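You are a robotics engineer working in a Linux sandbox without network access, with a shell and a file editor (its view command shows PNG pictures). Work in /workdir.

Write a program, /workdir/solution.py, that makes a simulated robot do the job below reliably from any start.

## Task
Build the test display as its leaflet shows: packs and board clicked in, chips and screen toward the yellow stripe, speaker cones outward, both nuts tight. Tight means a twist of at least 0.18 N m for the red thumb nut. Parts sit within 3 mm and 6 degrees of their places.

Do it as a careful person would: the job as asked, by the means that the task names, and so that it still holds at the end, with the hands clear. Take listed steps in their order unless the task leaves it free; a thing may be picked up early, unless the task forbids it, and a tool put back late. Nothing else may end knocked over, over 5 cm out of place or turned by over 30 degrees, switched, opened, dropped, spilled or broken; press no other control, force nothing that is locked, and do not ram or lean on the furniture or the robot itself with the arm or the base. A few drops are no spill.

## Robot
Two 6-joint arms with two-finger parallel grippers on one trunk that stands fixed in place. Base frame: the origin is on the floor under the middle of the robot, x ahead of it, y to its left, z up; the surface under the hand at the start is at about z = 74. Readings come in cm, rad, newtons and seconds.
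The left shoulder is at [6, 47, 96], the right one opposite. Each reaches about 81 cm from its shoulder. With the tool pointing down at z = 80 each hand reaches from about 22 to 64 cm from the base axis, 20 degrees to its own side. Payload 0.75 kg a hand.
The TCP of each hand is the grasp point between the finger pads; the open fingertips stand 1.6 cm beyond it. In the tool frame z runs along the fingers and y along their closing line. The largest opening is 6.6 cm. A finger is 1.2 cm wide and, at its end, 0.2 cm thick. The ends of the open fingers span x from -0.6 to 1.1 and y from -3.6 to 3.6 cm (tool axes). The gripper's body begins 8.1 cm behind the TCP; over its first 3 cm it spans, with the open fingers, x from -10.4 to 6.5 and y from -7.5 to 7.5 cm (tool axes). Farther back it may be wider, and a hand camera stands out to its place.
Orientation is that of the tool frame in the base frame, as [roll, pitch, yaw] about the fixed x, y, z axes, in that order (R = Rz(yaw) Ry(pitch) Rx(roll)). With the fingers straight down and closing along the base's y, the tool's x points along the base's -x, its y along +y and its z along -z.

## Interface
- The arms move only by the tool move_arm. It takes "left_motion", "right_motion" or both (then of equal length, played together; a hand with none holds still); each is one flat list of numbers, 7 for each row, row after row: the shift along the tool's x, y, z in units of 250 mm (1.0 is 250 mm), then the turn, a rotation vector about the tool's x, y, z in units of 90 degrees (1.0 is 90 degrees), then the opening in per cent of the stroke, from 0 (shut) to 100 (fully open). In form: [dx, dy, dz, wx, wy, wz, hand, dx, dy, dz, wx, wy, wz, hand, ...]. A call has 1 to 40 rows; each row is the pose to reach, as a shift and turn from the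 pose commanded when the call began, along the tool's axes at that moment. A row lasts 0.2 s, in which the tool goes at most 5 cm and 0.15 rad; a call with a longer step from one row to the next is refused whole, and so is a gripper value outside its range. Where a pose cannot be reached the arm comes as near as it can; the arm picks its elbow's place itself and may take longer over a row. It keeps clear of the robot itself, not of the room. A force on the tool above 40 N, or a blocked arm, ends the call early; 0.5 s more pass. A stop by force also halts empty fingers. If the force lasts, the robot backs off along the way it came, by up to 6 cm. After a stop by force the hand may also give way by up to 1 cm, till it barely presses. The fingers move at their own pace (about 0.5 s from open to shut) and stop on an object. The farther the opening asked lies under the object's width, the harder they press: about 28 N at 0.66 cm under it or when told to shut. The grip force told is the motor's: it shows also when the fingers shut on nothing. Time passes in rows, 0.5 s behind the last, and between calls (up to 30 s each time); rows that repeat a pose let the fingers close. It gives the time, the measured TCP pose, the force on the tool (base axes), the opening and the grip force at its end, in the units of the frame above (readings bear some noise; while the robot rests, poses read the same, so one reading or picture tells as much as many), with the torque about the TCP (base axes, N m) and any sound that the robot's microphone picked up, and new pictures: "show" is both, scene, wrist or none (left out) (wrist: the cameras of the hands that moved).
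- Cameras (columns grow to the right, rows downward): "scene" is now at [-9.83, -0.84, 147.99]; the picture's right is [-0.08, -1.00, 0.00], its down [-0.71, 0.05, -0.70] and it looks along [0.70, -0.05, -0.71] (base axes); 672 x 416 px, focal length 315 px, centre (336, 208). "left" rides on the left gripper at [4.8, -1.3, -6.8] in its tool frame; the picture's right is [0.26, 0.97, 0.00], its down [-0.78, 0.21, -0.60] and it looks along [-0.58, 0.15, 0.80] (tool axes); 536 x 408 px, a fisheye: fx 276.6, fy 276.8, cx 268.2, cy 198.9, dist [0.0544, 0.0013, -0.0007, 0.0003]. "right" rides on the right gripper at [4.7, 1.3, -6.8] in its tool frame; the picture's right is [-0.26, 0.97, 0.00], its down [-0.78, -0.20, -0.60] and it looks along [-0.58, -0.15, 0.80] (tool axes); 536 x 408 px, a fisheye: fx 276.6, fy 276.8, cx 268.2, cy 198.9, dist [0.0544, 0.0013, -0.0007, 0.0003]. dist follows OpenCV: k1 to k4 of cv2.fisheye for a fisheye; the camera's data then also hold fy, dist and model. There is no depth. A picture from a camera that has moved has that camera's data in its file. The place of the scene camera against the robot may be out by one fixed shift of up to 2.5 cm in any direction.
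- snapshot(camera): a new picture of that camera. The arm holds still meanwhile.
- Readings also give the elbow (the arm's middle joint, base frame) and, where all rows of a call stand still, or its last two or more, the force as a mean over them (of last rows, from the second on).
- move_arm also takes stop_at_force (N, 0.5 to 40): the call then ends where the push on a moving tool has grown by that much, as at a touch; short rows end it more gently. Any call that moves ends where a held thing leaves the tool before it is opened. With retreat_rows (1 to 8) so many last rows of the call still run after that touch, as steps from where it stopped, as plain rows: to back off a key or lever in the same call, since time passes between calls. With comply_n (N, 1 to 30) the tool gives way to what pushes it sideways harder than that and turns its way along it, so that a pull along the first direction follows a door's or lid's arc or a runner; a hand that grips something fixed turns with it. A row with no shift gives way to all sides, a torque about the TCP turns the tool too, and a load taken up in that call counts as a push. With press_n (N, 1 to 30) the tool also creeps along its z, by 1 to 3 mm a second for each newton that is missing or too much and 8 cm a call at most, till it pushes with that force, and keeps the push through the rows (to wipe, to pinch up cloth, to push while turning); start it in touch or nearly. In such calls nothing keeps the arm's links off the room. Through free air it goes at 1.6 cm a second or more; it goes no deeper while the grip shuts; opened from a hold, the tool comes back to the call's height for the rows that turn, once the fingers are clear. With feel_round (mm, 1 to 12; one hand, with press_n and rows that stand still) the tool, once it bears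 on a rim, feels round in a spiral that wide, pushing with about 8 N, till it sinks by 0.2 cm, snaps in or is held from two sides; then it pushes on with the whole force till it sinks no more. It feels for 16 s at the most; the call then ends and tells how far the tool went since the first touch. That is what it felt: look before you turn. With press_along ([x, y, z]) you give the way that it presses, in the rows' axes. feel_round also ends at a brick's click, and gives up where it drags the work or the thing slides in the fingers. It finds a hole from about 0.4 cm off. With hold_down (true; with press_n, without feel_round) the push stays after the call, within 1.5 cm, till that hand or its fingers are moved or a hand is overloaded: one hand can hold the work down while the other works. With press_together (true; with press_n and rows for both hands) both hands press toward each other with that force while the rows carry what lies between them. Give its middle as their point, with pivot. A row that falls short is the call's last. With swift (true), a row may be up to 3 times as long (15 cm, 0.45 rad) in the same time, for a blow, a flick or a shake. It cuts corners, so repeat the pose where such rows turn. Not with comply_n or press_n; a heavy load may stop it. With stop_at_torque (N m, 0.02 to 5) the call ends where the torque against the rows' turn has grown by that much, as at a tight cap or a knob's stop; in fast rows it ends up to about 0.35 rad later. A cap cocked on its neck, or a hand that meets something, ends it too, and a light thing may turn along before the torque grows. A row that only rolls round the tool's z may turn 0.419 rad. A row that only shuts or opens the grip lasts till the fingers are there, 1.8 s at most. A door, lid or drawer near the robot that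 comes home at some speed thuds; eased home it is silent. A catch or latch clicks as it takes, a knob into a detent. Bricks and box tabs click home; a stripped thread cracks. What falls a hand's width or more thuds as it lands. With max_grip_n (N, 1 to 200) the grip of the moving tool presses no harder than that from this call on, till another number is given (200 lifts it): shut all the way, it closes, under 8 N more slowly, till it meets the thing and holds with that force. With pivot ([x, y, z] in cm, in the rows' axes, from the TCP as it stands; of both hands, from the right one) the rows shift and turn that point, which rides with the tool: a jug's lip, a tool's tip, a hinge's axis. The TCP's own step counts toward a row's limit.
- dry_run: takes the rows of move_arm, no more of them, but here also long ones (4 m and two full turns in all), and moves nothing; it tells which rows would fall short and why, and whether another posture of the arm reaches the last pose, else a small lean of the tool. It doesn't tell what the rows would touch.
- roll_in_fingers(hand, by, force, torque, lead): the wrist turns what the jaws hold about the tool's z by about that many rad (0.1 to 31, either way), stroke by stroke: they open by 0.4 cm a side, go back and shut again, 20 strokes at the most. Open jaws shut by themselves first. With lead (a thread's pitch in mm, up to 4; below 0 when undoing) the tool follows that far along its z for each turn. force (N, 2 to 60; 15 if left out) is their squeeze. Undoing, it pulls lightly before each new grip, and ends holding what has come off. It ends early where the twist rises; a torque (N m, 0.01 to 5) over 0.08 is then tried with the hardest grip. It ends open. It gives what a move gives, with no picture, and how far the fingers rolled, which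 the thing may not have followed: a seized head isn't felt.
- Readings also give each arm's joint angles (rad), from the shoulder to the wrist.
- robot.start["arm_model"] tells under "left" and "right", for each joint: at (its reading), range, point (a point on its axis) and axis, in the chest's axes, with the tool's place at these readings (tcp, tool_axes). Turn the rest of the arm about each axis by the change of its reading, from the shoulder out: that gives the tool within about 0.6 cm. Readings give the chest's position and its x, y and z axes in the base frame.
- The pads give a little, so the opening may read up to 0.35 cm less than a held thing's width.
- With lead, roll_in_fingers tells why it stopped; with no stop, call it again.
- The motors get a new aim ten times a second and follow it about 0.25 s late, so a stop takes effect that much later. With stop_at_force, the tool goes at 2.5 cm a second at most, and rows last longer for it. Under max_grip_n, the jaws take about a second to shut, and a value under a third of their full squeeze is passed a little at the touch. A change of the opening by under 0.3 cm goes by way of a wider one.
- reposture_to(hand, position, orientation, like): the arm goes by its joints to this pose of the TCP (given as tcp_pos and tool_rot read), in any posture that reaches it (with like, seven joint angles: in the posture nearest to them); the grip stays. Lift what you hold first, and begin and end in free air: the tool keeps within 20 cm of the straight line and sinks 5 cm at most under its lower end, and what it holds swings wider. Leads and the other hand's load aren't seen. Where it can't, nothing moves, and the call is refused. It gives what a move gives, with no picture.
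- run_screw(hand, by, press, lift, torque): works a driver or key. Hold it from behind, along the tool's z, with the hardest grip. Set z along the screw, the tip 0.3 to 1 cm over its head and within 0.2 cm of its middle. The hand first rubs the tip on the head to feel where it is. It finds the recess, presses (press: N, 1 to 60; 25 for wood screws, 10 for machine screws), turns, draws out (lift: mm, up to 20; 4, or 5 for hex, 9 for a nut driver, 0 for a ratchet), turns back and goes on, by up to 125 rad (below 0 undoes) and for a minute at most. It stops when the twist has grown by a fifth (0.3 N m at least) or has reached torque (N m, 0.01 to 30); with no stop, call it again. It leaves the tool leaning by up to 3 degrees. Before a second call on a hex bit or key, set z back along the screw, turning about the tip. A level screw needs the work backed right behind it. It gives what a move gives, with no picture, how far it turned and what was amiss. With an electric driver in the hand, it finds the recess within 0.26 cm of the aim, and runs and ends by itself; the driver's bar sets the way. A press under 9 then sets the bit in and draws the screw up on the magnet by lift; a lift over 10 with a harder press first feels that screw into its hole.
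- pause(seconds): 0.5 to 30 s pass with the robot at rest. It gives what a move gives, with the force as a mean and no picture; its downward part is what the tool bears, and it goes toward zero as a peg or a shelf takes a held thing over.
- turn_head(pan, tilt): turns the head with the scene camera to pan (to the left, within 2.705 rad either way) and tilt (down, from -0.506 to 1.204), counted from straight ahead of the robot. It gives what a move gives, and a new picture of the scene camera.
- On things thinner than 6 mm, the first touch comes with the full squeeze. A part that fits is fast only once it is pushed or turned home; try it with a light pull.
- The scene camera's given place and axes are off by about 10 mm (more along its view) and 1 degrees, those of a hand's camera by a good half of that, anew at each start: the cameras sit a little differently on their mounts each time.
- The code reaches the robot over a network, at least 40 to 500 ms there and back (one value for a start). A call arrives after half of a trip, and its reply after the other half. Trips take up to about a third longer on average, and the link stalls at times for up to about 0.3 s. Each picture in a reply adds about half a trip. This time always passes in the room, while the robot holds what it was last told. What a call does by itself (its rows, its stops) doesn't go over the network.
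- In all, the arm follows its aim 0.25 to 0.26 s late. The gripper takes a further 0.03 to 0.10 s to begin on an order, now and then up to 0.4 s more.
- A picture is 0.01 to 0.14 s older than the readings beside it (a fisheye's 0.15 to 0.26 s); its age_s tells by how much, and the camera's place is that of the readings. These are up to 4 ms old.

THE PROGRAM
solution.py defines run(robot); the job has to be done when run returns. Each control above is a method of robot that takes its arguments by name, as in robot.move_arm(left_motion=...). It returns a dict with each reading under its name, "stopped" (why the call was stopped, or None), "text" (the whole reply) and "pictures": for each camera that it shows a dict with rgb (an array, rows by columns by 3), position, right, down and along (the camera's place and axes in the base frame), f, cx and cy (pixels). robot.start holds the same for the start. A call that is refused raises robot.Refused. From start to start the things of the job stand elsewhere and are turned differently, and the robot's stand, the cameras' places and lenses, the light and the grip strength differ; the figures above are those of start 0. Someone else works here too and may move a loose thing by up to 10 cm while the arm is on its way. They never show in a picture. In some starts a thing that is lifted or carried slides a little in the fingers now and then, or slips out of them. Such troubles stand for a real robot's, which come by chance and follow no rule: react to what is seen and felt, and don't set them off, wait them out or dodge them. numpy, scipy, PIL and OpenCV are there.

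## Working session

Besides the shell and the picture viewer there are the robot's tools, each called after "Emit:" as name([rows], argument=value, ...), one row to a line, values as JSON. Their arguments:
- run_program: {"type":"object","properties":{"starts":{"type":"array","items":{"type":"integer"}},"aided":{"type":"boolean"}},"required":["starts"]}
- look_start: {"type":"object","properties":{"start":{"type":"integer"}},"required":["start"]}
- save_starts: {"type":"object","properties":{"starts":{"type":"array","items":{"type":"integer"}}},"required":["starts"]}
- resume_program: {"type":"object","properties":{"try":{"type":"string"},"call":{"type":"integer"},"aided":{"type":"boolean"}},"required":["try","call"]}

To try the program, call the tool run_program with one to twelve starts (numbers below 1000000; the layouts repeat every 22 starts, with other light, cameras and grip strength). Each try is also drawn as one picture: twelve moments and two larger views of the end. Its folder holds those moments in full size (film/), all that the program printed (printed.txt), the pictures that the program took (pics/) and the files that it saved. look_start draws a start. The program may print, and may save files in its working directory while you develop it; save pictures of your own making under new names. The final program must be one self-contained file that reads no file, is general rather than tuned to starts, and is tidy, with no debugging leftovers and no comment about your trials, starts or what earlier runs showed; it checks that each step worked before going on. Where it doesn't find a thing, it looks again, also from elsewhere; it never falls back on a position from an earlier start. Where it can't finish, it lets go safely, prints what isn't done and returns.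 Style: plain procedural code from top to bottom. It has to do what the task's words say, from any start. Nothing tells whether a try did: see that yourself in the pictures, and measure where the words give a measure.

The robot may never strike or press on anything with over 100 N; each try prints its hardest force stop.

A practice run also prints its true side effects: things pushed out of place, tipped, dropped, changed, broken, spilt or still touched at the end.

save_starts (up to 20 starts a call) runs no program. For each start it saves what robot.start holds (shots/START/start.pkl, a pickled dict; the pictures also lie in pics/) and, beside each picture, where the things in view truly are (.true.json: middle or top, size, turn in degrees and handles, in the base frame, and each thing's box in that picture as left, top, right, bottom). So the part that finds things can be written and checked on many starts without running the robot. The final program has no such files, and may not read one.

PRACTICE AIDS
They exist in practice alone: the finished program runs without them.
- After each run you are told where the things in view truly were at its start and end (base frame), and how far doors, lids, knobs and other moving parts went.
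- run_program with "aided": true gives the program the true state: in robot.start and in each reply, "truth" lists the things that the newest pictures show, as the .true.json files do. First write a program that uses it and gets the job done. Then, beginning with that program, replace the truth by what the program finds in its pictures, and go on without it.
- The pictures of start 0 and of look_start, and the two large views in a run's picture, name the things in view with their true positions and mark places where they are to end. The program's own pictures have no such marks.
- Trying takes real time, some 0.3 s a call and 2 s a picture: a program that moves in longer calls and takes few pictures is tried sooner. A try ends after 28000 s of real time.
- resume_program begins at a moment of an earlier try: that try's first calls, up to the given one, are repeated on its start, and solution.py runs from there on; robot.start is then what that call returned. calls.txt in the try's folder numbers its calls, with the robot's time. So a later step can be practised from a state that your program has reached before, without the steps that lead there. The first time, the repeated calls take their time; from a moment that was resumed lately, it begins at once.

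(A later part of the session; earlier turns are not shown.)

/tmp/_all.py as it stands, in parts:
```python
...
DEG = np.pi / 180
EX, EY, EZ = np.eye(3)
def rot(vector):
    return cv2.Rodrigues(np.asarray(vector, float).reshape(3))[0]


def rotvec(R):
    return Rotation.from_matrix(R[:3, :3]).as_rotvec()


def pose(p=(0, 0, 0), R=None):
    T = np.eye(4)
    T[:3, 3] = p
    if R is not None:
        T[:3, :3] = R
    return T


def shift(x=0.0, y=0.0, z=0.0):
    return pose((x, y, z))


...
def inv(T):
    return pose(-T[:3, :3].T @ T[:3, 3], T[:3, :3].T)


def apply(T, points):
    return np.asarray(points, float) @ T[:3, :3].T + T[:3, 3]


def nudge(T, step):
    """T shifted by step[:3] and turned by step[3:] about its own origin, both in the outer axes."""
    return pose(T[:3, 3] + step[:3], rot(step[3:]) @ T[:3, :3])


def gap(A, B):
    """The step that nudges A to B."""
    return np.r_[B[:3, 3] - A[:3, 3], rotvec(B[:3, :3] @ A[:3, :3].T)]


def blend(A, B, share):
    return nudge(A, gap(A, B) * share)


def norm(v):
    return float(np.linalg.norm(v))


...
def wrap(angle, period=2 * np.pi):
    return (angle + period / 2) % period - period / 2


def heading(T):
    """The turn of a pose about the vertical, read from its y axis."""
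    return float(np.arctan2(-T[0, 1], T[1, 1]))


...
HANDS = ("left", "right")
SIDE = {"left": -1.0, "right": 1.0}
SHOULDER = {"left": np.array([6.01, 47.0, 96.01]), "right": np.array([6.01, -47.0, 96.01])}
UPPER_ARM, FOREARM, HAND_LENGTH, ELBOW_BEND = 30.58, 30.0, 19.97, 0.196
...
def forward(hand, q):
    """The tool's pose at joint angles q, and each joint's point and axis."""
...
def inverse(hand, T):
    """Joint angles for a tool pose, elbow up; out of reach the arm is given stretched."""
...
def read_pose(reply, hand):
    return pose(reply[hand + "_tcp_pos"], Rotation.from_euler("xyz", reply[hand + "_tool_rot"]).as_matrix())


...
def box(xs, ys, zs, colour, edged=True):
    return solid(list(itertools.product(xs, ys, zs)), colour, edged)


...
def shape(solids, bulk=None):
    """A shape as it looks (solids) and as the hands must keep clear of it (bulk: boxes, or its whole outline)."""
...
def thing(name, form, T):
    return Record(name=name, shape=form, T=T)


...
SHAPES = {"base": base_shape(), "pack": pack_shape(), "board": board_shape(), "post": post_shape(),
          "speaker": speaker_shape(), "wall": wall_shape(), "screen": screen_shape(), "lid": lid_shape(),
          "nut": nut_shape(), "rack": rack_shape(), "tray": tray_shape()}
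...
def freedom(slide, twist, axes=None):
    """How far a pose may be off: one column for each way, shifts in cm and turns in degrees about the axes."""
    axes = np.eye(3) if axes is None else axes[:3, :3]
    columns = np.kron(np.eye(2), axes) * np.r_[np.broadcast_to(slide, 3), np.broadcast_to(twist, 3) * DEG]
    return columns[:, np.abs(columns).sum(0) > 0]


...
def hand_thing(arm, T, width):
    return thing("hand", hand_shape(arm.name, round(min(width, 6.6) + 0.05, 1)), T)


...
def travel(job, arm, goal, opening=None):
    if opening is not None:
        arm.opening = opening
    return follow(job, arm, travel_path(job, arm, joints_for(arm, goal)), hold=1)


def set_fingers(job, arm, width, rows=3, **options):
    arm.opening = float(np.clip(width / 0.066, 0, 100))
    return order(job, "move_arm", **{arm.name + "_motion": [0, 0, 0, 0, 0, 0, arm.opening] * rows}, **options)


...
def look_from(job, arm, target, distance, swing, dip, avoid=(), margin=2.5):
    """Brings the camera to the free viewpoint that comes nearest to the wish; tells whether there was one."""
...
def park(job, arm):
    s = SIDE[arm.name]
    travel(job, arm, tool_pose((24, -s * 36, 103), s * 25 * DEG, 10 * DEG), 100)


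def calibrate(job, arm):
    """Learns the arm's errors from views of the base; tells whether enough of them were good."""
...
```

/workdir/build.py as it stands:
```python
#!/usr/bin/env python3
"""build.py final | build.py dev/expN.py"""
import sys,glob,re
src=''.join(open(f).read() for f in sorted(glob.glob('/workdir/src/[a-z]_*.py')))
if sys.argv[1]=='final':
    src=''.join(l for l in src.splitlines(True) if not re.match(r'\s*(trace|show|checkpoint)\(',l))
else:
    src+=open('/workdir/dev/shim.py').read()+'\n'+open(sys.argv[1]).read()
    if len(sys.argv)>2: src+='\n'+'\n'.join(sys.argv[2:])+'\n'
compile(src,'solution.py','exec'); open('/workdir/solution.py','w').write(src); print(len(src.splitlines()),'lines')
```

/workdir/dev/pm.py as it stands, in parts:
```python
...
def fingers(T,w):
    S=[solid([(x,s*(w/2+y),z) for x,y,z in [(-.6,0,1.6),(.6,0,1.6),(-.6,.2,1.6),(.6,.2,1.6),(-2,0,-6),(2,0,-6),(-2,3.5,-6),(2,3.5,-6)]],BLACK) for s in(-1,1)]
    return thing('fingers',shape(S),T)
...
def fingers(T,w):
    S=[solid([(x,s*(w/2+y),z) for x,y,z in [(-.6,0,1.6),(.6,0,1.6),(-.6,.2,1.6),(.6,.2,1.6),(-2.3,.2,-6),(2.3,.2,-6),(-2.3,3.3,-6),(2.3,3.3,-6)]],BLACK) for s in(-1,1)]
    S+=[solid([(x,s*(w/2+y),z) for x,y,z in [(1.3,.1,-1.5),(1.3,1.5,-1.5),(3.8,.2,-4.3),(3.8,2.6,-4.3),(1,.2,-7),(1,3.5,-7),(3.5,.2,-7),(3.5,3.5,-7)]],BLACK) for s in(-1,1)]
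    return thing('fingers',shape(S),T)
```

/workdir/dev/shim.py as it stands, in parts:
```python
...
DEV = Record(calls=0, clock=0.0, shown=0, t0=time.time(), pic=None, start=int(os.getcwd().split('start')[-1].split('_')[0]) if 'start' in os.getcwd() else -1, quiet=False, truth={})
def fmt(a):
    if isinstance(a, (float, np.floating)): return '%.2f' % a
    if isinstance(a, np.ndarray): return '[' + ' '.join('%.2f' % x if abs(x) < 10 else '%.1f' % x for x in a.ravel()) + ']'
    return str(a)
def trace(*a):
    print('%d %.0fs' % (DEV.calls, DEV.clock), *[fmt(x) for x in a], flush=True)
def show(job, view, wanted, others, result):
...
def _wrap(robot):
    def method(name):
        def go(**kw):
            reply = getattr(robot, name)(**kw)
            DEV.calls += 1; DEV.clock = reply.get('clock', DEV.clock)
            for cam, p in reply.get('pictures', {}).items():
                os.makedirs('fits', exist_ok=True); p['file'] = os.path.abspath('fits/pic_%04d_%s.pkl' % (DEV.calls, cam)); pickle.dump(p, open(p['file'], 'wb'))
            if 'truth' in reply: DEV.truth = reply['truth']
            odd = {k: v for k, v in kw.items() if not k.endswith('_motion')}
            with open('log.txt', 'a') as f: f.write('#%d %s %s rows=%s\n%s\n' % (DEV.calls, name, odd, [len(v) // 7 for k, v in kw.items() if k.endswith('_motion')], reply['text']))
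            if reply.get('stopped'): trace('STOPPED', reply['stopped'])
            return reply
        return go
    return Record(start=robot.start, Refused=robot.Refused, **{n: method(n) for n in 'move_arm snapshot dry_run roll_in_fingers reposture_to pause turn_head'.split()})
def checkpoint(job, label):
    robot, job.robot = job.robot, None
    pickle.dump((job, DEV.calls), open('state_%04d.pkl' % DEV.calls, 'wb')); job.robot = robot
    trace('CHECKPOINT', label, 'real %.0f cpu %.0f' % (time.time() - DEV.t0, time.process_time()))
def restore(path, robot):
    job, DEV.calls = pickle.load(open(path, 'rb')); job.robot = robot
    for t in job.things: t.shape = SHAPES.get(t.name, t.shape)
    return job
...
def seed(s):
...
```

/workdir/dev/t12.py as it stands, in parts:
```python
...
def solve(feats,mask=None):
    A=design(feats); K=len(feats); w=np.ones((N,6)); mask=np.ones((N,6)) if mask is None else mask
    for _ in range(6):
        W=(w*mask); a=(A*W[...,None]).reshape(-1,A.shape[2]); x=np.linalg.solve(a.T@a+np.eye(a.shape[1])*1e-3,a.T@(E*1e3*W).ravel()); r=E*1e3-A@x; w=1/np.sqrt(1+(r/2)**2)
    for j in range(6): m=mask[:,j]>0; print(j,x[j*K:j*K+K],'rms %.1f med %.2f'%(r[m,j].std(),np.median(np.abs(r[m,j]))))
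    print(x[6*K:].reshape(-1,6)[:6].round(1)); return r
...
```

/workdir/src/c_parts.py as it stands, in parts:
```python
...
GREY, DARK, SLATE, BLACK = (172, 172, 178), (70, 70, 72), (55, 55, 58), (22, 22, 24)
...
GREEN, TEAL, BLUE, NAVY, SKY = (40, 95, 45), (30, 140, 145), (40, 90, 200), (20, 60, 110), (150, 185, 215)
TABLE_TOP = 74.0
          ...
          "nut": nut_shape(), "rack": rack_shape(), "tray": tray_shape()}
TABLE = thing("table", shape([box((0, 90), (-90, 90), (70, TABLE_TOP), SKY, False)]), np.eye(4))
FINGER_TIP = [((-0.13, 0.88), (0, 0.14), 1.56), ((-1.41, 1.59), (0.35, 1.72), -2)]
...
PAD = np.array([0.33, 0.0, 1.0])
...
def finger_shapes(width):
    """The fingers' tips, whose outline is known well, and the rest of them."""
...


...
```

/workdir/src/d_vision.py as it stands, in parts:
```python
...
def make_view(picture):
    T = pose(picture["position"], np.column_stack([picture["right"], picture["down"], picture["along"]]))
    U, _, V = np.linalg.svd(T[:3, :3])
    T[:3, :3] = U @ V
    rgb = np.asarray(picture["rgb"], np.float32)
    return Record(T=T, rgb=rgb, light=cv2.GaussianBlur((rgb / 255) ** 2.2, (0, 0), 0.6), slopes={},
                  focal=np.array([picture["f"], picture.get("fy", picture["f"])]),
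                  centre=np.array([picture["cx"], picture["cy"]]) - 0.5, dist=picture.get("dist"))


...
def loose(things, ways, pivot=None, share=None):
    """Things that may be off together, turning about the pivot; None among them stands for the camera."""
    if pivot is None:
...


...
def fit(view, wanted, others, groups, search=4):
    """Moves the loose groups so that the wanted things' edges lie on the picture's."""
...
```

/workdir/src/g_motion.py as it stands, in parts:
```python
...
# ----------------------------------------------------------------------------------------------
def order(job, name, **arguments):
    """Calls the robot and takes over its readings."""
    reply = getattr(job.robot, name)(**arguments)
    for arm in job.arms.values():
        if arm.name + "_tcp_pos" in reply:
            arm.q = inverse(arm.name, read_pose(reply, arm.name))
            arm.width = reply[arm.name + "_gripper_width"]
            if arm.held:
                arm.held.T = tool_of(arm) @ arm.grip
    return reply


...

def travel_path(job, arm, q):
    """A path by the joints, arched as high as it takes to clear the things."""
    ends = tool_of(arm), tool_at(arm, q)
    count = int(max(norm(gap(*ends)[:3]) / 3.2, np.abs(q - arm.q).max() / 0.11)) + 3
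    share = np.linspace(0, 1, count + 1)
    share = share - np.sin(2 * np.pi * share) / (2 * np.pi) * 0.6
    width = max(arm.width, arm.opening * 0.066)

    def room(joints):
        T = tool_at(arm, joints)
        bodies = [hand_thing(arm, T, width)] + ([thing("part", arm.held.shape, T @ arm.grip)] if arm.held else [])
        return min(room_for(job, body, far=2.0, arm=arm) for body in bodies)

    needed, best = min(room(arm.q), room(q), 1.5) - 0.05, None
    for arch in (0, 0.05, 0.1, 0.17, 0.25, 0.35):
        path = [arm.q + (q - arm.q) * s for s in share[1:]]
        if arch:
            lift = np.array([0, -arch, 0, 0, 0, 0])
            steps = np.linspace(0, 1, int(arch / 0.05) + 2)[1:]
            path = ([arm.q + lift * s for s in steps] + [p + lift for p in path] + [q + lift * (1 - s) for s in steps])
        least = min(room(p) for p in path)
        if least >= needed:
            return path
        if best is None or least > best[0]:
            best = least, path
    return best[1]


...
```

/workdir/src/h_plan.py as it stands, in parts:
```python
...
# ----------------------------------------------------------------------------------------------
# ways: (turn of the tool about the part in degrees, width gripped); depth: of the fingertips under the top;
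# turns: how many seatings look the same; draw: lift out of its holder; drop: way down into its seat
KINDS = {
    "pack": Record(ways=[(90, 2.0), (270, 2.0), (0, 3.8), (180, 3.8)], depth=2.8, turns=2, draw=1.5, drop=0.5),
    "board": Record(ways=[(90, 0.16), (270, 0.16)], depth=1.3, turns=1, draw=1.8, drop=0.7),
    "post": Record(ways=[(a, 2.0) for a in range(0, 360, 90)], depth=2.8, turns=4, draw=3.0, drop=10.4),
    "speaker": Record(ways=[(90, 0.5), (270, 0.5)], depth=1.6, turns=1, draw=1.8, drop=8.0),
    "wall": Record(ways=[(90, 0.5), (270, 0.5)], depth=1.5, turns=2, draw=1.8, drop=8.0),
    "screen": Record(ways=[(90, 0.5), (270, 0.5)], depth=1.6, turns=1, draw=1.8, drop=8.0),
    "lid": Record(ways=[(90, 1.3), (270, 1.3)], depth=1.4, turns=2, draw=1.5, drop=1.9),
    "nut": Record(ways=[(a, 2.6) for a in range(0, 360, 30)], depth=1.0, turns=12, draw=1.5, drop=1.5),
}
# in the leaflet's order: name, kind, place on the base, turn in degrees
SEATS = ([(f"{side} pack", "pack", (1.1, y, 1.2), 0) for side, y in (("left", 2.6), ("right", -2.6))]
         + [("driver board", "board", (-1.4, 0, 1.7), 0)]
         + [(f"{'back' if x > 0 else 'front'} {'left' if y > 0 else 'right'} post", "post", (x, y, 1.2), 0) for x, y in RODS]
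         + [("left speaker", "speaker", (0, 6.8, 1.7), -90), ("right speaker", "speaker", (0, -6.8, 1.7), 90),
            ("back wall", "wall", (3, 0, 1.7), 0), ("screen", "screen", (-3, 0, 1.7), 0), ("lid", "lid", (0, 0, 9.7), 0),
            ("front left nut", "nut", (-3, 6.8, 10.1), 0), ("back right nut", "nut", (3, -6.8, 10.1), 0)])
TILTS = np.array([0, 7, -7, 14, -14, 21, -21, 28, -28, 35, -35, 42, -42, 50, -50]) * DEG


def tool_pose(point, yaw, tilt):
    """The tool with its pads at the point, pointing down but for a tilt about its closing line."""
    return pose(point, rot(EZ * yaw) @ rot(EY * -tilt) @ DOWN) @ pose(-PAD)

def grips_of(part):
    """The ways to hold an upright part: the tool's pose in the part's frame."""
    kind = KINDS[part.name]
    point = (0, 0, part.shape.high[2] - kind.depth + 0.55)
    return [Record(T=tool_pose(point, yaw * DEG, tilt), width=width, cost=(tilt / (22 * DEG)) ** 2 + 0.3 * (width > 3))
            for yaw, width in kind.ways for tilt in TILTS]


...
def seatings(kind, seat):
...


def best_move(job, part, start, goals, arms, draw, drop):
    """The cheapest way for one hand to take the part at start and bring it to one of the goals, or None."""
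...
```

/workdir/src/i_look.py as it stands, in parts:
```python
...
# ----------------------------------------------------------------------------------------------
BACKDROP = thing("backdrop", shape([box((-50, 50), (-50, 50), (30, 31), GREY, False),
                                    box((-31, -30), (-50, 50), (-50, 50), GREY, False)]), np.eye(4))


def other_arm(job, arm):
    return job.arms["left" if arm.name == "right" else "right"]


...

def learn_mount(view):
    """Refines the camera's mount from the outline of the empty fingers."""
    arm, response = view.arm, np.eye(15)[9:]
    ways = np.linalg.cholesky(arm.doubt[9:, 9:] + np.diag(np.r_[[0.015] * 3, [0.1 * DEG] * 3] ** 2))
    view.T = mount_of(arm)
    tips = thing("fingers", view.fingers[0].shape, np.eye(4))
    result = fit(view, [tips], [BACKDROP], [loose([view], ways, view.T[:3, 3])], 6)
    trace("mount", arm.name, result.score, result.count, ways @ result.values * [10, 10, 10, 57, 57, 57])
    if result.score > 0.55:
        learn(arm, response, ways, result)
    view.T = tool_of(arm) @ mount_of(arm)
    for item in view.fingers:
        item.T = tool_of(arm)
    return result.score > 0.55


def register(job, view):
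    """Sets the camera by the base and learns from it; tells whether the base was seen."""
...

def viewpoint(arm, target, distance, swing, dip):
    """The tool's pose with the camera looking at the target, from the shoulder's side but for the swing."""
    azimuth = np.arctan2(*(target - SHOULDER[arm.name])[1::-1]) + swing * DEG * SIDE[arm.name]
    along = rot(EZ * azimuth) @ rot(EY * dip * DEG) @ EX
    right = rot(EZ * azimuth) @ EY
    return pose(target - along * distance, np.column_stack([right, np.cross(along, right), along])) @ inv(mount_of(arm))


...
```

View /workdir/v/m.png

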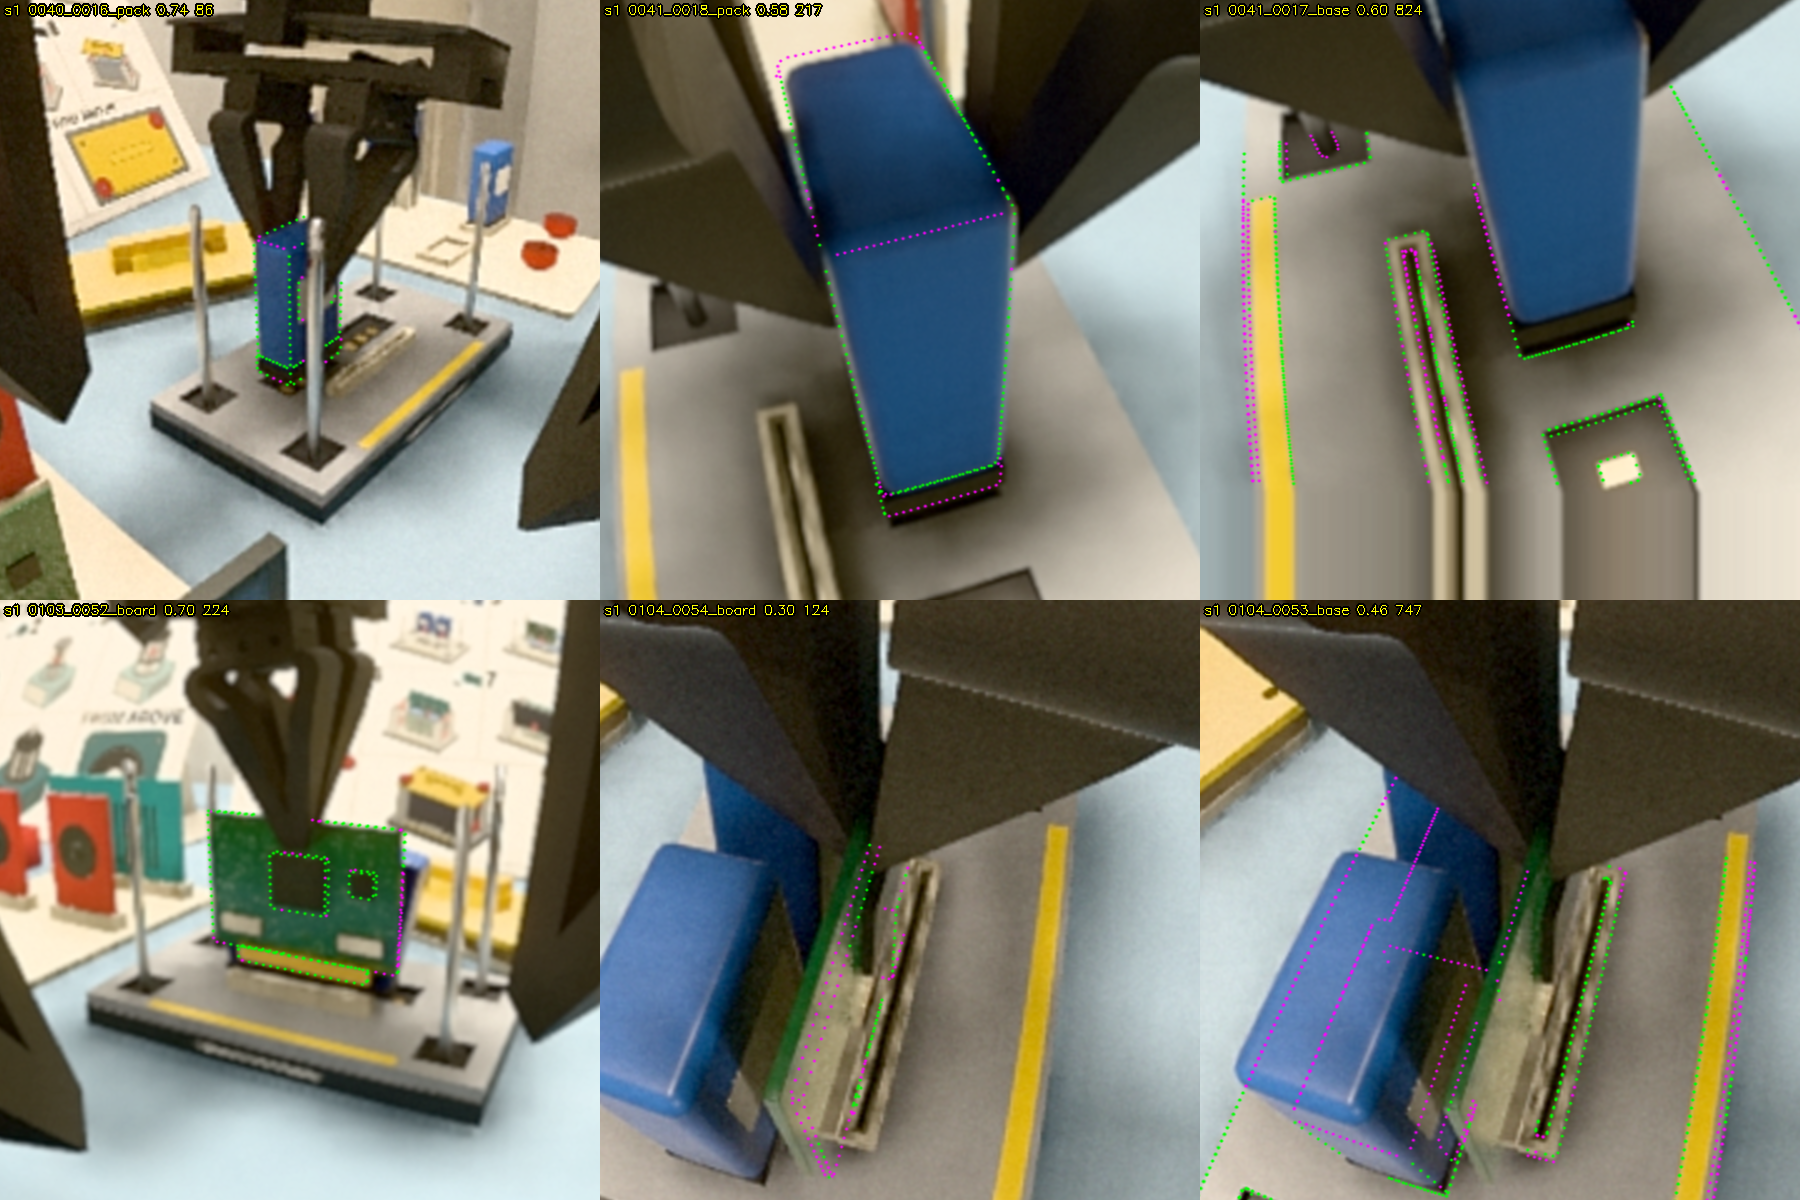

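```bash
cd /workdir && cp -r src src_v1 && cat > src/e_calib.py <<'EOF'


# ----------------------------------------------------------------------------------------------
# What is not known exactly, in one Kalman filter. For each arm: six joint offsets, a shift of the
# shoulder, the camera's mount, and an error of the present posture. Then the loose base's place on
# the table, and the pose of the part being worked on (in the hand's frame while it is held)
# ----------------------------------------------------------------------------------------------
POSTURE_DOUBT = np.r_[[0.07] * 3, [0.16 * DEG] * 3]
ARM_DOUBT = np.r_[np.array([2.0, 0.8, 0.8, 2.0, 2.0, 2.2]) * DEG, 1.5, 1.5, 0.5, [0.45] * 3, [0.45 * DEG] * 3, POSTURE_DOUBT]
SPAN = {"left": np.arange(0, 21), "right": np.arange(21, 42)}
BASE, PART, UNKNOWNS = np.arange(42, 45), np.arange(45, 51), 51
ON_TABLE = np.eye(6)[:, [0, 1, 5]]


def make_arm(hand, reply):
    T = read_pose(reply, hand)
    q = inverse(hand, T)
    return Record(name=hand, errors=np.zeros(21), q=q, aim=q, play=np.zeros(6), width=reply[hand + "_gripper_width"],
                  mount=inv(T) @ make_view(reply["pictures"][hand]).T, opening=100.0, held=None, grip=None)


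def make_job(robot):
    return Record(robot=robot, arms={hand: make_arm(hand, robot.start) for hand in HANDS}, things=[], seated={},
                  doubt=np.diag(np.r_[ARM_DOUBT, ARM_DOUBT, np.zeros(9)] ** 2), base=None, part=None, back=200.0)


def other_arm(job, arm):
    return job.arms["left" if arm.name == "right" else "right"]


def holder_of(job, part):
    return next((arm for arm in job.arms.values() if arm.held is part), None)


def tool_at(arm, q, errors=None):
    errors = arm.errors if errors is None else errors
    return nudge(pose(errors[6:9]) @ forward(arm.name, q + errors[:6])[0], errors[15:])


def tool_of(arm):
    return tool_at(arm, arm.q)


def joints_for(arm, T):
    return inverse(arm.name, pose(-arm.errors[6:9]) @ nudge(T, -arm.errors[15:])) - arm.errors[:6]


def mount_of(arm, errors=None):
    return nudge(arm.mount, (arm.errors if errors is None else errors)[9:15])


def loosen(job, span, ways, keep=1.0):
    """Adds to the doubt about some unknowns, keeping a share of what was known of them."""
    job.doubt[span] *= keep
    job.doubt[:, span] *= keep
    job.doubt[np.ix_(span, span)] += ways @ ways.T


def note_posture(job, arm, q):
    keep = np.exp(-norm(q - arm.q) / 0.9)
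    arm.q, arm.errors = q, np.r_[arm.errors[:15], arm.errors[15:] * keep]
    loosen(job, SPAN[arm.name][15:], np.diag(POSTURE_DOUBT) * np.sqrt(1 - keep * keep), keep)
    if arm.held:
        arm.held.T = tool_of(arm) @ arm.grip


def jostle_base(job, slide, twist):
    loosen(job, BASE, np.diag([slide, slide, twist * DEG]))


def attend(job, part, ways, pivot=None):
    """Makes this the part being worked on; it may be off by the ways, turning about the pivot."""
    holder = holder_of(job, part)
    origin = (holder.grip if holder else part.T)[:3, 3]
    lever = np.zeros(3) if pivot is None else origin - pivot
    job.part = part
    loosen(job, PART, np.vstack([ways[:3] + np.cross(ways[3:].T, lever).T, ways[3:]]), 0.0)


def pose_if(job, item, step):
    """Where a thing or a hand would be if the unknowns were changed by the step."""
    def tool(arm):
        return tool_at(arm, arm.q, arm.errors + step[SPAN[arm.name]])

    if item.name in HANDS:
        return tool(item)
    if item is job.base:
        return nudge(item.T, ON_TABLE @ step[BASE])
    holder = holder_of(job, item)
    return tool(holder) @ nudge(holder.grip, step[PART]) if holder else nudge(item.T, step[PART])


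def doubt_in_view(job, arm, item):
    """How a thing's seeming pose in the arm's camera answers to the unknowns, and the ways in which it may be off."""
    def seen(step):
        return camera @ inv(pose_if(job, arm, step) @ mount_of(arm, arm.errors + step[SPAN[arm.name]])) @ pose_if(job, item, step)

    camera = tool_of(arm) @ mount_of(arm)
    here = seen(np.zeros(UNKNOWNS))
    response = np.array([gap(here, seen(step)) for step in np.eye(UNKNOWNS) * 1e-4]).T * 1e4
    return response, np.linalg.cholesky(response @ job.doubt @ response.T + np.diag([0.01] * 3 + [0.03 * DEG] * 3) ** 2)


def learn(job, response, ways, result, worth):
    """Updates the unknowns from a fit, which counts for so many independent marks at the most."""
    information, share = np.linalg.inv(result.spread), min(1.0, worth / result.count)
    spread = np.linalg.inv(share * information + (1 - share) * np.eye(6))
    gain = job.doubt @ response.T @ np.linalg.inv(ways).T
    step = gain @ spread @ information @ result.values * share
    job.doubt = job.doubt - gain @ (np.eye(6) - spread) @ gain.T
    move = pose_if(job, job.base, step) @ inv(job.base.T)
    for item in [job.base, *job.seated.values()]:
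        item.T = move @ item.T
    if job.part and not holder_of(job, job.part):
        job.part.T = nudge(job.part.T, step[PART])
    for arm in job.arms.values():
        arm.errors = arm.errors + step[SPAN[arm.name]]
        if arm.held:
            arm.grip = nudge(arm.grip, step[PART])
            arm.held.T = tool_of(arm) @ arm.grip
EOF
python3 - <<'EOF'
import re
s=open('/workdir/src/g_motion.py').read()
head=s[:s.index('def order')]
tail=s[s.index('def travel_path'):]
mid='''STIFFNESS = np.array([68.0, 240.0, 230.0, 23.0, 50.0, 10.0])  # N m per rad


def order(job, name, **arguments):
    """Calls the robot and takes over its readings."""
    reply = getattr(job.robot, name)(**arguments)
    for arm in job.arms.values():
        if arm.name + "_tcp_pos" in reply:
            note_posture(job, arm, inverse(arm.name, read_pose(reply, arm.name)))
            arm.width = reply[arm.name + "_gripper_width"]
    return reply


def trailing(q, play):
    """How far each joint rests beyond its command."""
    load = 6.35 * np.sin(q[1] + ELBOW_BEND) + 3.85 * np.sin(q[1] + q[2])
    sag = np.array([0, 2.5 * load, 7, 0, 0, 0])
    slack = np.array([0.3 * load, 4.8 + 1.12 * load, 5, 1.8, 1, 2.2])
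    return (sag - slack * play) * 1e-3


def follow(job, arm, joints, loads=None, hold=0, **options):
    """Runs through the joint positions, one row each or more; gives the last reply.

    With loads (joint torques, one for each position) the tool is meant to bear on something."""
    def command(q):
        return forward(arm.name, q - trailing(q, play))[0]

    play, last = arm.play, arm.aim - arm.load / STIFFNESS
    path = [(command(arm.aim), play, arm.aim, arm.load)]
    for q, load in zip(joints, np.zeros((len(joints), 6)) if loads is None else loads):
        play, last = np.clip(play + (q - last) / 0.0012, -1, 1), q
        start, goal = path[-1][0], command(q + load / STIFFNESS)
        step = gap(start, goal)
        count = int(max(norm(step[:3]) / 4.5, norm(step[3:]) / 0.14)) + 1
        path += [(blend(start, goal, (k + 1) / count), play, q + load / STIFFNESS, load) for k in range(count)]
    path += path[-1:] * hold
    for first in range(0, len(path) - 1, 40):
        origin, rows = inv(path[first][0]), []
        for T, arm.play, arm.aim, arm.load in path[first + 1:first + 41]:
            rows += [*(origin @ T)[:3, 3] / 25, *rotvec(origin @ T) / (np.pi / 2), arm.opening]
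        reply = order(job, "move_arm", **{arm.name + "_motion": [float(v) for v in rows]}, **options)
        if reply["stopped"]:
            arm.play, arm.load = np.zeros(6), np.zeros(6)
            arm.aim = arm.q + trailing(arm.q, arm.play)
            return reply
    if loads is None:
        arm.aim = arm.aim + (arm.q - arm.aim) * np.clip(0.55 + norm(path[-1][2] - path[0][2]) * 2, 0, 1)
    return reply


def line(arm, start, goals, step=1.5):
    """Joint positions along straight lines through the goals."""
    joints = []
    for goal in goals:
        way = gap(start, goal)
        count = int(max(norm(way[:3]) / step, norm(way[3:]) / 0.08)) + 1
        joints += [joints_for(arm, blend(start, goal, (k + 1) / count)) for k in range(count)]
        start = goal
    return joints


def glide(job, arm, *goals, step=1.5, hold=0):
    return follow(job, arm, line(arm, tool_of(arm), goals, step), hold=hold)


def levers(arm, q, point):
    """How a point that rides with the tool moves with each joint."""
    _, points, axes = forward(arm.name, q + arm.errors[:6])
    return np.vstack([np.cross(axes, point - arm.errors[6:9] - points).T, axes.T])


def load_for(arm, q, point, force):
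    return levers(arm, q, point)[:3].T @ force / 100


def fine_step(arm, q, point, move, twist=0.0):
    """A small shift of a point and turn about the vertical, by the joints that have the least play."""
    ways, joints = ([0, 1, 2, 5], [0, 1, 4, 5]) if move[2] else ([0, 1, 5], [0, 4, 5])
    step = np.zeros(6)
    step[joints] = np.linalg.solve(levers(arm, q, point)[np.ix_(ways, joints)], np.r_[move, 0, 0, twist][ways])
    return step


def settle(job, arm, goal, point=PAD, tolerance=0.1, height=0.2, tries=4):
    """Corrects the tool's place till a point of it is near its goal, sideways and in height."""
    for attempt in range(tries + 1):
        T = tool_of(arm)
        off, twist = apply(goal, point) - apply(T, point), gap(T, goal)[3:]
        size = max(norm(off[:2]) / tolerance, abs(off[2]) / height, norm(twist[:2]) / (1.0 * DEG), abs(twist[2]) / (0.5 * DEG))
        trace("settle", attempt, off * 10, twist / DEG)
        if size < 1 + 0.15 * attempt or attempt == tries:
            return size < 3
        wanted = fine_step(arm, arm.q, apply(T, point), off * [1, 1, abs(off[2]) > 0.7 * height], twist[2])
        if norm(off[:2]) > 0.4 or norm(twist[:2]) > 0.9 * DEG:
            wanted = joints_for(arm, goal) - arm.q
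        if follow(job, arm, [arm.aim + wanted * 0.45, arm.aim + wanted * 0.9], hold=1)["stopped"]:
            return False


'''
open('/workdir/src/g_motion.py','w').write(head+mid+tail)
s=open('/workdir/src/e_calib.py').read()
s=s.replace('q=q, aim=q, play=np.zeros(6), width=reply[hand + "_gripper_width"],\n                  mount=inv(T) @ make_view(reply["pictures"][hand]).T, opening=100.0, held=None, grip=None)',
 'q=q, aim=q, play=np.zeros(6), load=np.zeros(6), opening=100.0,\n                  width=reply[hand + "_gripper_width"], mount=inv(T) @ make_view(reply["pictures"][hand]).T,\n                  held=None, grip=None)')
open('/workdir/src/e_calib.py','w').write(s)
s=open('/workdir/src/i_look.py').read()
head=s[:s.index('def other_arm')]
tail=s[s.index('def viewpoint'):]
mid='''def place_view(job, view):
    arm, other = view.arm, other_arm(job, view.arm)
    view.T = tool_of(arm) @ mount_of(arm)
    view.hands = [thing("fingers", form, tool_of(arm)) for form in finger_shapes(round(arm.width, 2))]
    view.hands.append(hand_thing(other, tool_of(other), other.width))


def take_view(job, arm):
    view = make_view(order(job, "snapshot", camera=arm.name)["pictures"][arm.name])
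    view.arm = arm
    place_view(job, view)
    return view


def fit_in(job, view, wanted, groups, search=4):
    """A fit with all that is known to be in the way."""
    others = [t for t in job.things if not any(t is w for w in wanted)] + view.hands + [view.table]
    result = fit(view, wanted, others, groups, search)
    show(job, view, wanted, others, result)
    return result


def learn_mount(job, view):
    """Refines the camera's mount from the outline of the empty fingers."""
    response, ways = doubt_in_view(job, view.arm, view.arm)
    tips, behind = view.hands[0], thing("backdrop", BACKDROP, tool_of(view.arm))
    result = fit(view, [tips], [behind], [loose([tips], ways, tips.T[:3, 3])], 6)
    trace("mount", view.arm.name, result.score, result.count, ways @ result.values * [10, 10, 10, 57, 57, 57])
    if result.score > 0.55:
        learn(job, response, ways, result, 60)
    place_view(job, view)


def measure(job, view, item, least=0.42):
    """Learns from where the base, or the part being worked on, shows in a view; tells whether it was seen."""
    response, ways = doubt_in_view(job, view.arm, item)
    wanted, movers = [item], [item]
    if item is job.base:
        wanted += [t for t in job.seated.values() if t.name != "post"]
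        movers = [t for t in job.things if not holder_of(job, t)] + [view.table]
    starts = [t.T for t in movers]
    result = fit_in(job, view, wanted, [loose(movers, ways, item.T[:3, 3])], 6 if norm(ways[:3]) > 0.4 else 3)
    for t, T in zip(movers, starts):
        t.T = T
    seen = result.score > least and result.count > (100 if item is job.base else 15)
    trace("measure", item.name, view.arm.name, result.score, int(result.count), ways @ result.values * [10, 10, 10, 57, 57, 57], "" if seen else "UNSEEN")
    if seen:
        learn(job, response, ways, result, 120 if item is job.base else 25)
        place_view(job, view)
    return seen


'''
s=head+mid+tail
s=s.replace('''BACKDROP = thing("backdrop", shape([box((-50, 50), (-50, 50), (30, 31), GREY, False),
                                    box((-31, -30), (-50, 50), (-50, 50), GREY, False)]), np.eye(4))''','''BACKDROP = shape([box((-50, 50), (-50, 50), (30, 31), GREY, False), box((-31, -30), (-50, 50), (-50, 50), GREY, False)])''')
s=s.replace('learn_mount(view)\n            good += register(job, view)','learn_mount(job, view)\n            good += measure(job, view, job.base)')
open('/workdir/src/i_look.py','w').write(s)
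s=open('/workdir/src/c_parts.py').read()
s=s.replace('TABLE = thing("table", shape([box((0, 90), (-90, 90), (70, TABLE_TOP), SKY, False)]), np.eye(4))','TABLE = shape([box((0, 90), (-90, 90), (70, TABLE_TOP), SKY, False)])')
open('/workdir/src/c_parts.py','w').write(s)
s=open('/workdir/src/d_vision.py').read()
s=s.replace('''dist=picture.get("dist"))''','''dist=picture.get("dist"),
                  hands=[], table=thing("table", TABLE, np.eye(4)))''')
open('/workdir/src/d_vision.py','w').write(s)
EOF
grep -n "TABLE\b" dev/*.py | head
```

```text
dev/pm.py:4:BLUE,RED,TEAL,GREEN,ALU,CREAM,TABLE=(40,90,200),(205,45,40),(30,140,145),(40,95,45),(190,190,188),(225,218,198),(150,185,215)
dev/pm.py:16:table=thing('table',shape([box((0,90),(-90,90),(70,74),TABLE,False)]),np.eye(4))
```

```bash
cd /workdir && cat > src/k_skills.py <<'EOF'


# ----------------------------------------------------------------------------------------------
# Taking a part
# ----------------------------------------------------------------------------------------------
def doubt_grip(job, arm, slide, pivot):
    """The pads centre a part and square it; it may only have slid along them and turned between them."""
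    attend(job, arm.held, freedom([slide, 0.015, slide], [0.35, pivot, 0.25]), PAD)


def take(job, part, move):
    arm, grip, kind = move.arm, move.grip, KINDS[part.name]
    travel(job, arm, shift(z=kind.depth + 2.5) @ part.T @ grip.T, 100)
    attend(job, part, freedom([0.4, 0.4, 0.08], [0.5, 3 if part.name == "board" else 0.5, 2], part.T))
    view = take_view(job, arm)
    measure(job, view, job.base)
    if not measure(job, view, part, 0.35):
        return False
    arm.opening = (grip.width + 1.2) / 0.066
    glide(job, arm, shift(z=kind.depth + 0.6) @ part.T @ grip.T, step=0.6, hold=1)
    settle(job, arm, shift(z=kind.depth + 0.6) @ part.T @ grip.T, tolerance=0.2, height=0.4)
    glide(job, arm, part.T @ grip.T, step=0.6)
    settle(job, arm, part.T @ grip.T, tolerance=0.12, height=0.15)
    set_fingers(job, arm, 0, 4)
    planned, actual = inv(grip.T), inv(tool_of(arm)) @ part.T
    trace("gripped", arm.width, gap(planned, actual) * [10, 10, 10, 57, 57, 57])
    arm.held, arm.grip = part, nudge(planned, gap(planned, actual) * [1, 0, 1, 0, 1, 0])
    glide(job, arm, shift(z=kind.draw + 0.5) @ tool_of(arm), step=0.6)
    trace("lifted", arm.width)
    return True


def check_held(job, arm, slide, pivot):
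    """Measures the base and the held part with both hands' cameras; tells whether the part was seen."""
    doubt_grip(job, arm, slide, pivot)
    watched = take_view(job, other_arm(job, arm))
    measure(job, watched, job.base)
    measure(job, take_view(job, arm), job.base)
    place_view(job, watched)
    return measure(job, watched, arm.held, 0.38)


def let_go(job, arm, width, rise):
    set_fingers(job, arm, width + 0.7)
    arm.held = None
    glide(job, arm, shift(z=rise) @ tool_of(arm), step=0.7)


# ----------------------------------------------------------------------------------------------
# Putting a part in
# ----------------------------------------------------------------------------------------------
def bear(job, arm, point, steps):
    """Leads the held part through steps of (pose, force at a point of it, small slide), a row for each."""
    joints, loads = [], []
    for T, force, slide in steps:
        q, at = joints_for(arm, T @ inv(arm.grip)), apply(T, point)
        joints.append(q + fine_step(arm, q, at, slide + np.zeros(3)))
        loads.append(load_for(arm, q, at, force + np.zeros(3)))
    return follow(job, arm, joints, loads, hold=1)


def shares(count):
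    return np.linspace(0, 1, count + 1)[1:]


def off_seat(part, goal, point=(0, 0, 0)):
    """How far a point of the part is from its seat, in the seat's axes."""
    return apply(inv(goal) @ part.T, point) - point


def hover(job, arm, place, point):
    """Holds the part at a place on the base, measuring until it is known to be there."""
    slide, pivot = 0.25, 3.0
    for attempt in range(3):
        settle(job, arm, job.base.T @ place @ inv(arm.grip), apply(arm.grip, point), 0.3, 0.4)
        before = arm.grip
        if not check_held(job, arm, slide, pivot):
            slide, pivot = 0.7, 9.0
            continue
        trace("hover", attempt, off_seat(arm.held, job.base.T @ place, point) * 10, "grip", gap(before, arm.grip) * [10, 10, 10, 57, 57, 57])
        slide, pivot = 0.1, 1.0
        if norm(off_seat(arm.held, job.base.T @ place, point)) < 0.7 and norm(gap(before, arm.grip)[3:]) < 3 * DEG:
            return settle(job, arm, job.base.T @ place @ inv(arm.grip), apply(arm.grip, point), 0.08, 0.2)
    return False


def enter_by_corner(job, arm, seat, corner):
    """Dips the low corner of the leaning part in, draws it into the seat's corner and stands the part up there."""
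    part, kind = arm.held, KINDS[arm.held.name]
    foot, inset = np.r_[kind.foot * corner, 0], np.r_[kind.inset * corner, 0]

    def at(depth, inward, leaning, twist=0.0):
        return job.base.T @ seat @ corner_pose(kind, corner, depth, inward, leaning, twist)

    def note(tag):
        trace(tag, off_seat(part, job.base.T @ seat, foot) * 10 * np.r_[corner, 1] - [0, 0, kind.drop * 10], gap(job.base.T @ seat, part.T)[3:] / DEG, arm.width)

    if not hover(job, arm, seat @ corner_pose(kind, corner, -0.5, 1, 1), foot):
        return False
    note("hovering")
    axes = (job.base.T @ seat)[:3, :3]
    pull, slide = axes @ np.r_[kind.pull * corner, 0], axes @ inset
    bear(job, arm, foot, [(at(-0.5 + 0.75 * s, 1, 1), 0, 0) for s in shares(5)])
    note("touched")
    bear(job, arm, foot, [(at(0.25 + 0.25 * s, 1, 1), pull * s, slide * min(2 * s, 1)) for s in shares(10)])
    note("drawn")
    bear(job, arm, foot, [(at(0.5, 1 - s, 1 - s), pull * (1 - 0.3 * s) - EZ * s, slide * (1 - s)) for s in shares(10)])
    note("upright")
    deep = min(kind.drop, 1.2)
    bear(job, arm, foot, [(at(0.5 + (deep - 0.5) * s, 0, 0, kind.wiggle * np.sin(4 * np.pi * s)),
                           pull * 0.7 * (1 - s) - EZ * (1 + 2 * s * (deep == kind.drop)), 0) for s in shares(12)])
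    note("sunk")
    return off_seat(part, job.base.T @ seat)[2] < kind.drop - deep + 0.28


def enter_on_rods(job, arm, seat):
    """Lowers the part over the rods' pointed ends."""
    part, kind = arm.held, KINDS[arm.held.name]
    if not hover(job, arm, seat @ shift(z=kind.drop + 0.3), np.zeros(3)):
        return False
    trace("hovering", off_seat(part, job.base.T @ seat) * 10 - [0, 0, kind.drop * 10], gap(job.base.T @ seat, part.T)[3:] / DEG)
    bear(job, arm, np.zeros(3), [(job.base.T @ seat @ shift(z=kind.drop + 0.3 - 1.1 * s), 0, 0) for s in shares(8)])
    trace("sunk", off_seat(part, job.base.T @ seat) * 10 - [0, 0, kind.drop * 10], gap(job.base.T @ seat, part.T)[3:] / DEG)
    return off_seat(part, job.base.T @ seat)[2] < kind.drop - 0.45


def slide_home(job, arm, seat):
    """Lowers the part along its guides, stage by stage; tells whether it got to the bottom."""
    part, goal, stuck = arm.held, job.base.T @ seat, 0
    while stuck < 3:
        height = off_seat(part, goal)[2]
        low = max(height - 2.8, 0)
        wiggle = KINDS[part.name].wiggle * stuck
        bear(job, arm, np.zeros(3), [(goal @ pose((0, 0, height + (low - height) * s), rot(EZ * wiggle * DEG * np.sin(4 * np.pi * s))),
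                                      -EZ * 2.5 * s * (low == 0), 0) for s in shares(12 if stuck else 7)])
        trace("slid", off_seat(part, goal) * 10, gap(goal, part.T)[3:] / DEG, arm.width)
        if low == 0 and off_seat(part, goal)[2] < 0.27:
            return True
        stuck += off_seat(part, goal)[2] > low + (0.8 if low else 0)
    return False


def click_home(job, arm, seat):
    """Presses ever harder till the part is heard to snap in."""
    goal, last = job.base.T @ seat, 3.0
    for force in (8.0, 13.0, 18.0, 24.0, 30.0):
        reply = bear(job, arm, np.zeros(3), [(goal, -EZ * (last + (force - last) * s), 0) for s in shares(3)])
        trace("pressed", force, off_seat(arm.held, goal) * 10, gap(goal, arm.held.T)[3:] / DEG, arm.width, reply[arm.name + "_ft_force"], "heard" in reply["text"])
        last = force
        if "snap" in reply["text"] or reply["stopped"]:
            break
    bear(job, arm, np.zeros(3), [(goal, -EZ * last * (1 - s), 0) for s in shares(3)])
    return "snap" in reply["text"]
EOF
python3 - <<'EOF'
s=open('/workdir/src/h_plan.py').read()
a=s.index('# ways:'); b=s.index('# in the leaflet')
s=s[:a]+'''# ways: (turn of the tool about the part in degrees, width gripped); depth: of the fingertips under the top;
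# turns: how many seatings look the same; draw: lift out of its holder; drop: way down into its seat;
# wiggle: degrees. For those that go in corner first, each along x and y: foot: half size; lean: degrees;
# inset: of the low corner as it dips in; pull: newtons that draw it into the seat's corner
def kind_of(ways, depth, turns, draw, drop, wiggle, foot=None, lean=(0, 0), inset=(0, 0), pull=(0, 0)):
    return Record(ways=ways, depth=depth, turns=turns, draw=draw, drop=drop, wiggle=wiggle,
                  foot=foot and np.array(foot), lean=np.array(lean), inset=np.array(inset), pull=np.array(pull))


def across(width):
    return [(90, width), (270, width)]


KINDS = {
    "pack": kind_of(across(2.0) + [(0, 3.8), (180, 3.8)], 2.8, 2, 1.5, 0.5, 1.5, (1.0, 1.9), (9, 5), (0.22, 0.25), (1.2, 1.2)),
    "board": kind_of(across(0.12), 1.3, 1, 1.8, 0.68, 1.5, (0.06, 2.95), (6, 4), (0.18, 0.25), (1.6, 0.8)),
    "post": kind_of([(a, 2.0) for a in range(0, 360, 90)], 2.8, 4, 3.0, 10.4, 3.0),
    "speaker": kind_of(across(0.5), 1.6, 1, 1.8, 8.0, 1.5, (0.26, 2.45), (9, 4), (0.18, 0.15), (1.3, 1.0)),
    "wall": kind_of(across(0.5), 1.5, 2, 1.8, 8.0, 0.8, (0.26, 6.23), (9, 2), (0.18, 0.15), (1.3, 1.0)),
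    "screen": kind_of(across(0.5), 1.6, 1, 1.8, 8.0, 0.8, (0.26, 6.25), (9, 2), (0.18, 0.15), (1.3, 1.0)),
    "lid": kind_of(across(1.3), 1.4, 2, 1.5, 1.9, 0.5),
    "nut": kind_of([(a, 2.6) for a in range(0, 360, 30)], 1.0, 12, 1.5, 1.5, 0.0),
}
'''+s[b:]
s=s.replace('''def grips_of(part):''','''def corner_pose(kind, corner, depth, inward, leaning, twist=0.0):
    """A part's pose in its seat's frame, leaning on a low corner that lies so deep under the seat's rim."""
    foot, (about_y, about_x) = np.r_[kind.foot * corner, 0], kind.lean * corner * leaning
    place = foot + np.r_[-kind.inset * corner * inward, kind.drop - depth]
    return pose(place, rot(np.array([-about_x, about_y, twist]) * DEG)) @ pose(-foot)


def grips_of(part):''')
open('/workdir/src/h_plan.py','w').write(s)
s=open('/workdir/dev/shim.py').read()
s=s.replace('''    print('%d %.0fs' % (DEV.calls, DEV.clock), *[fmt(x) for x in a], flush=True)''','''    with open('trace.txt', 'a') as f: print('%d %.0fs' % (DEV.calls, DEV.clock), *[fmt(x) for x in a], file=f)''')
s=s.replace('''def checkpoint(job, label):
    robot, job.robot = job.robot, None
    pickle.dump((job, DEV.calls), open('state_%04d.pkl' % DEV.calls, 'wb')); job.robot = robot
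''','''def dump_job(job, path):
    robot, job.robot = job.robot, None; keep = [(t, t.shape) for t in job.things if t.name in SHAPES]
    for t, _ in keep: t.shape = None
    pickle.dump((job, DEV.calls), open(path, 'wb')); job.robot = robot
    for t, s in keep: t.shape = s
_take_view = take_view
def take_view(job, arm):
    view = _take_view(job, arm); dump_job(job, 'fits/job_%04d.pkl' % DEV.calls); return view
def checkpoint(job, label):
    dump_job(job, 'state_%04d.pkl' % DEV.calls)
''')
s=s.replace("if reply.get('stopped'): trace('STOPPED', reply['stopped'])","if reply.get('stopped'): trace('STOPPED', reply['stopped'])\n            for l in reply['text'].splitlines():\n                if 'heard' in l: trace(l)")
open('/workdir/dev/shim.py','w').write(s)
EOF
cat > dev/exp4.py <<'EOF'
RESUME=None; ONLY=None; UNTIL=99
def put(job, arm, part, move):
    kind=KINDS[part.name]; seat=inv(job.base.T)@move.goal
    corner=np.sign((SHOULDER[arm.name]-move.goal[:3,3])@move.goal[:3,:2])
    above=seat@(shift(z=kind.drop+.3) if kind.foot is None else corner_pose(kind,corner,-.5,1,1))
    travel(job, arm, shift(z=1.2)@job.base.T@above@inv(arm.grip))
    for attempt in range(4):
        glide(job, arm, job.base.T@above@inv(arm.grip), step=0.5,hold=1)
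        ok=enter_on_rods(job,arm,seat) if kind.foot is None else enter_by_corner(job,arm,seat,corner)
        jostle_base(job,.1,.6)
        if ok: ok=click_home(job,arm,seat) if kind.drop<1 else slide_home(job,arm,seat)
        trace('ATTEMPT',part.name,attempt,ok)
        check_held(job,arm,.1,1.5); trace('seen',off_seat(part,job.base.T@seat)*10,gap(job.base.T@seat,part.T)[3:]/DEG)
        if ok or attempt==3: break
        glide(job,arm,shift(z=kind.drop+1.2-off_seat(part,job.base.T@seat)[2])@tool_of(arm),step=.5)
    let_go(job, arm, move.grip.width, kind.depth+2.5)
    part.T=job.base.T@seat; attend(job,part,freedom(.15,1.)); jostle_base(job,.05,.3)
    view=take_view(job, other_arm(job,arm)); measure(job,view,job.base); measure(job,view,part,.35)
    trace('RELEASED',off_seat(part,job.base.T@seat)*10,gap(job.base.T@seat,part.T)[3:]/DEG,'base',job.base.T[:2,3],heading(job.base.T)/DEG)
    part.T=job.base.T@seat; job.part=None
    return attempt if ok else 'FAIL'
def run(robot):
    robot=_wrap(robot); res=[]
    if RESUME: job=restore(RESUME,robot)
    else:
        job=make_job(robot)
        for arm in job.arms.values(): park(job,arm)
        job.things=seed(DEV.start); job.base=[t for t in job.things if t.name=='base'][0]; job.back=job.base.T[0,3]+22
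        for arm in job.arms.values():
            trace('calibrated',calibrate(job,arm)); park(job,arm)
        checkpoint(job,'calibrated')
    only=ONLY(DEV.start) if ONLY else None
    for k,(label,kind,p,yaw) in enumerate(SEATS):
        if label in job.seated or (only and k not in only): continue
        seat=job.base.T@pose(p,rot(EZ*yaw*DEG)); K=KINDS[kind]
        c=[(best_move(job,t,t.T,seatings(kind,seat),job.arms.values(),K.draw+1,K.drop),t) for t in job.things if t.name==kind and t.tilt<10 and not any(t is d for d in job.seated.values())]
        c=[x for x in c if x[0]]
        if not c: trace('SKIP',label); continue
        move,part=min(c,key=lambda x:x[0].cost); arm=move.arm; watcher=other_arm(job,arm)
        trace('PART',label,arm.name,'tilt',np.arccos(-move.grip.T[2,2])/DEG,'cost',move.cost)
        avoid=[hand_thing(arm,shift(z=z)@T@move.grip.T,6.6) for T in(part.T,move.goal) for z in(0,5,K.drop+2)]
        entry=apply(move.goal,(0,0,K.drop*.8+2)); y=(move.goal@move.grip.T)[:3,1]; d=entry-SHOULDER[watcher.name]
        swing=np.clip(wrap(np.arctan2(y[1],y[0])-np.arctan2(d[1],d[0]),np.pi)/DEG*SIDE[watcher.name],-30,25)
        if not look_from(job,watcher,entry,22,swing,30,avoid): trace('no watch'); park(job,watcher)
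        if not take(job,part,move): trace('NOT TAKEN'); continue
        res.append((label,put(job,arm,part,move)))
        job.seated[label]=part; checkpoint(job,label)
    print(res)
EOF
python3 build.py dev/exp4.py "ONLY=lambda s:{1:[0,1,2],2:[0,1,2],11:[3,4,9],9:[3,5,7]}[s]"
```

```text
1395 lines
```

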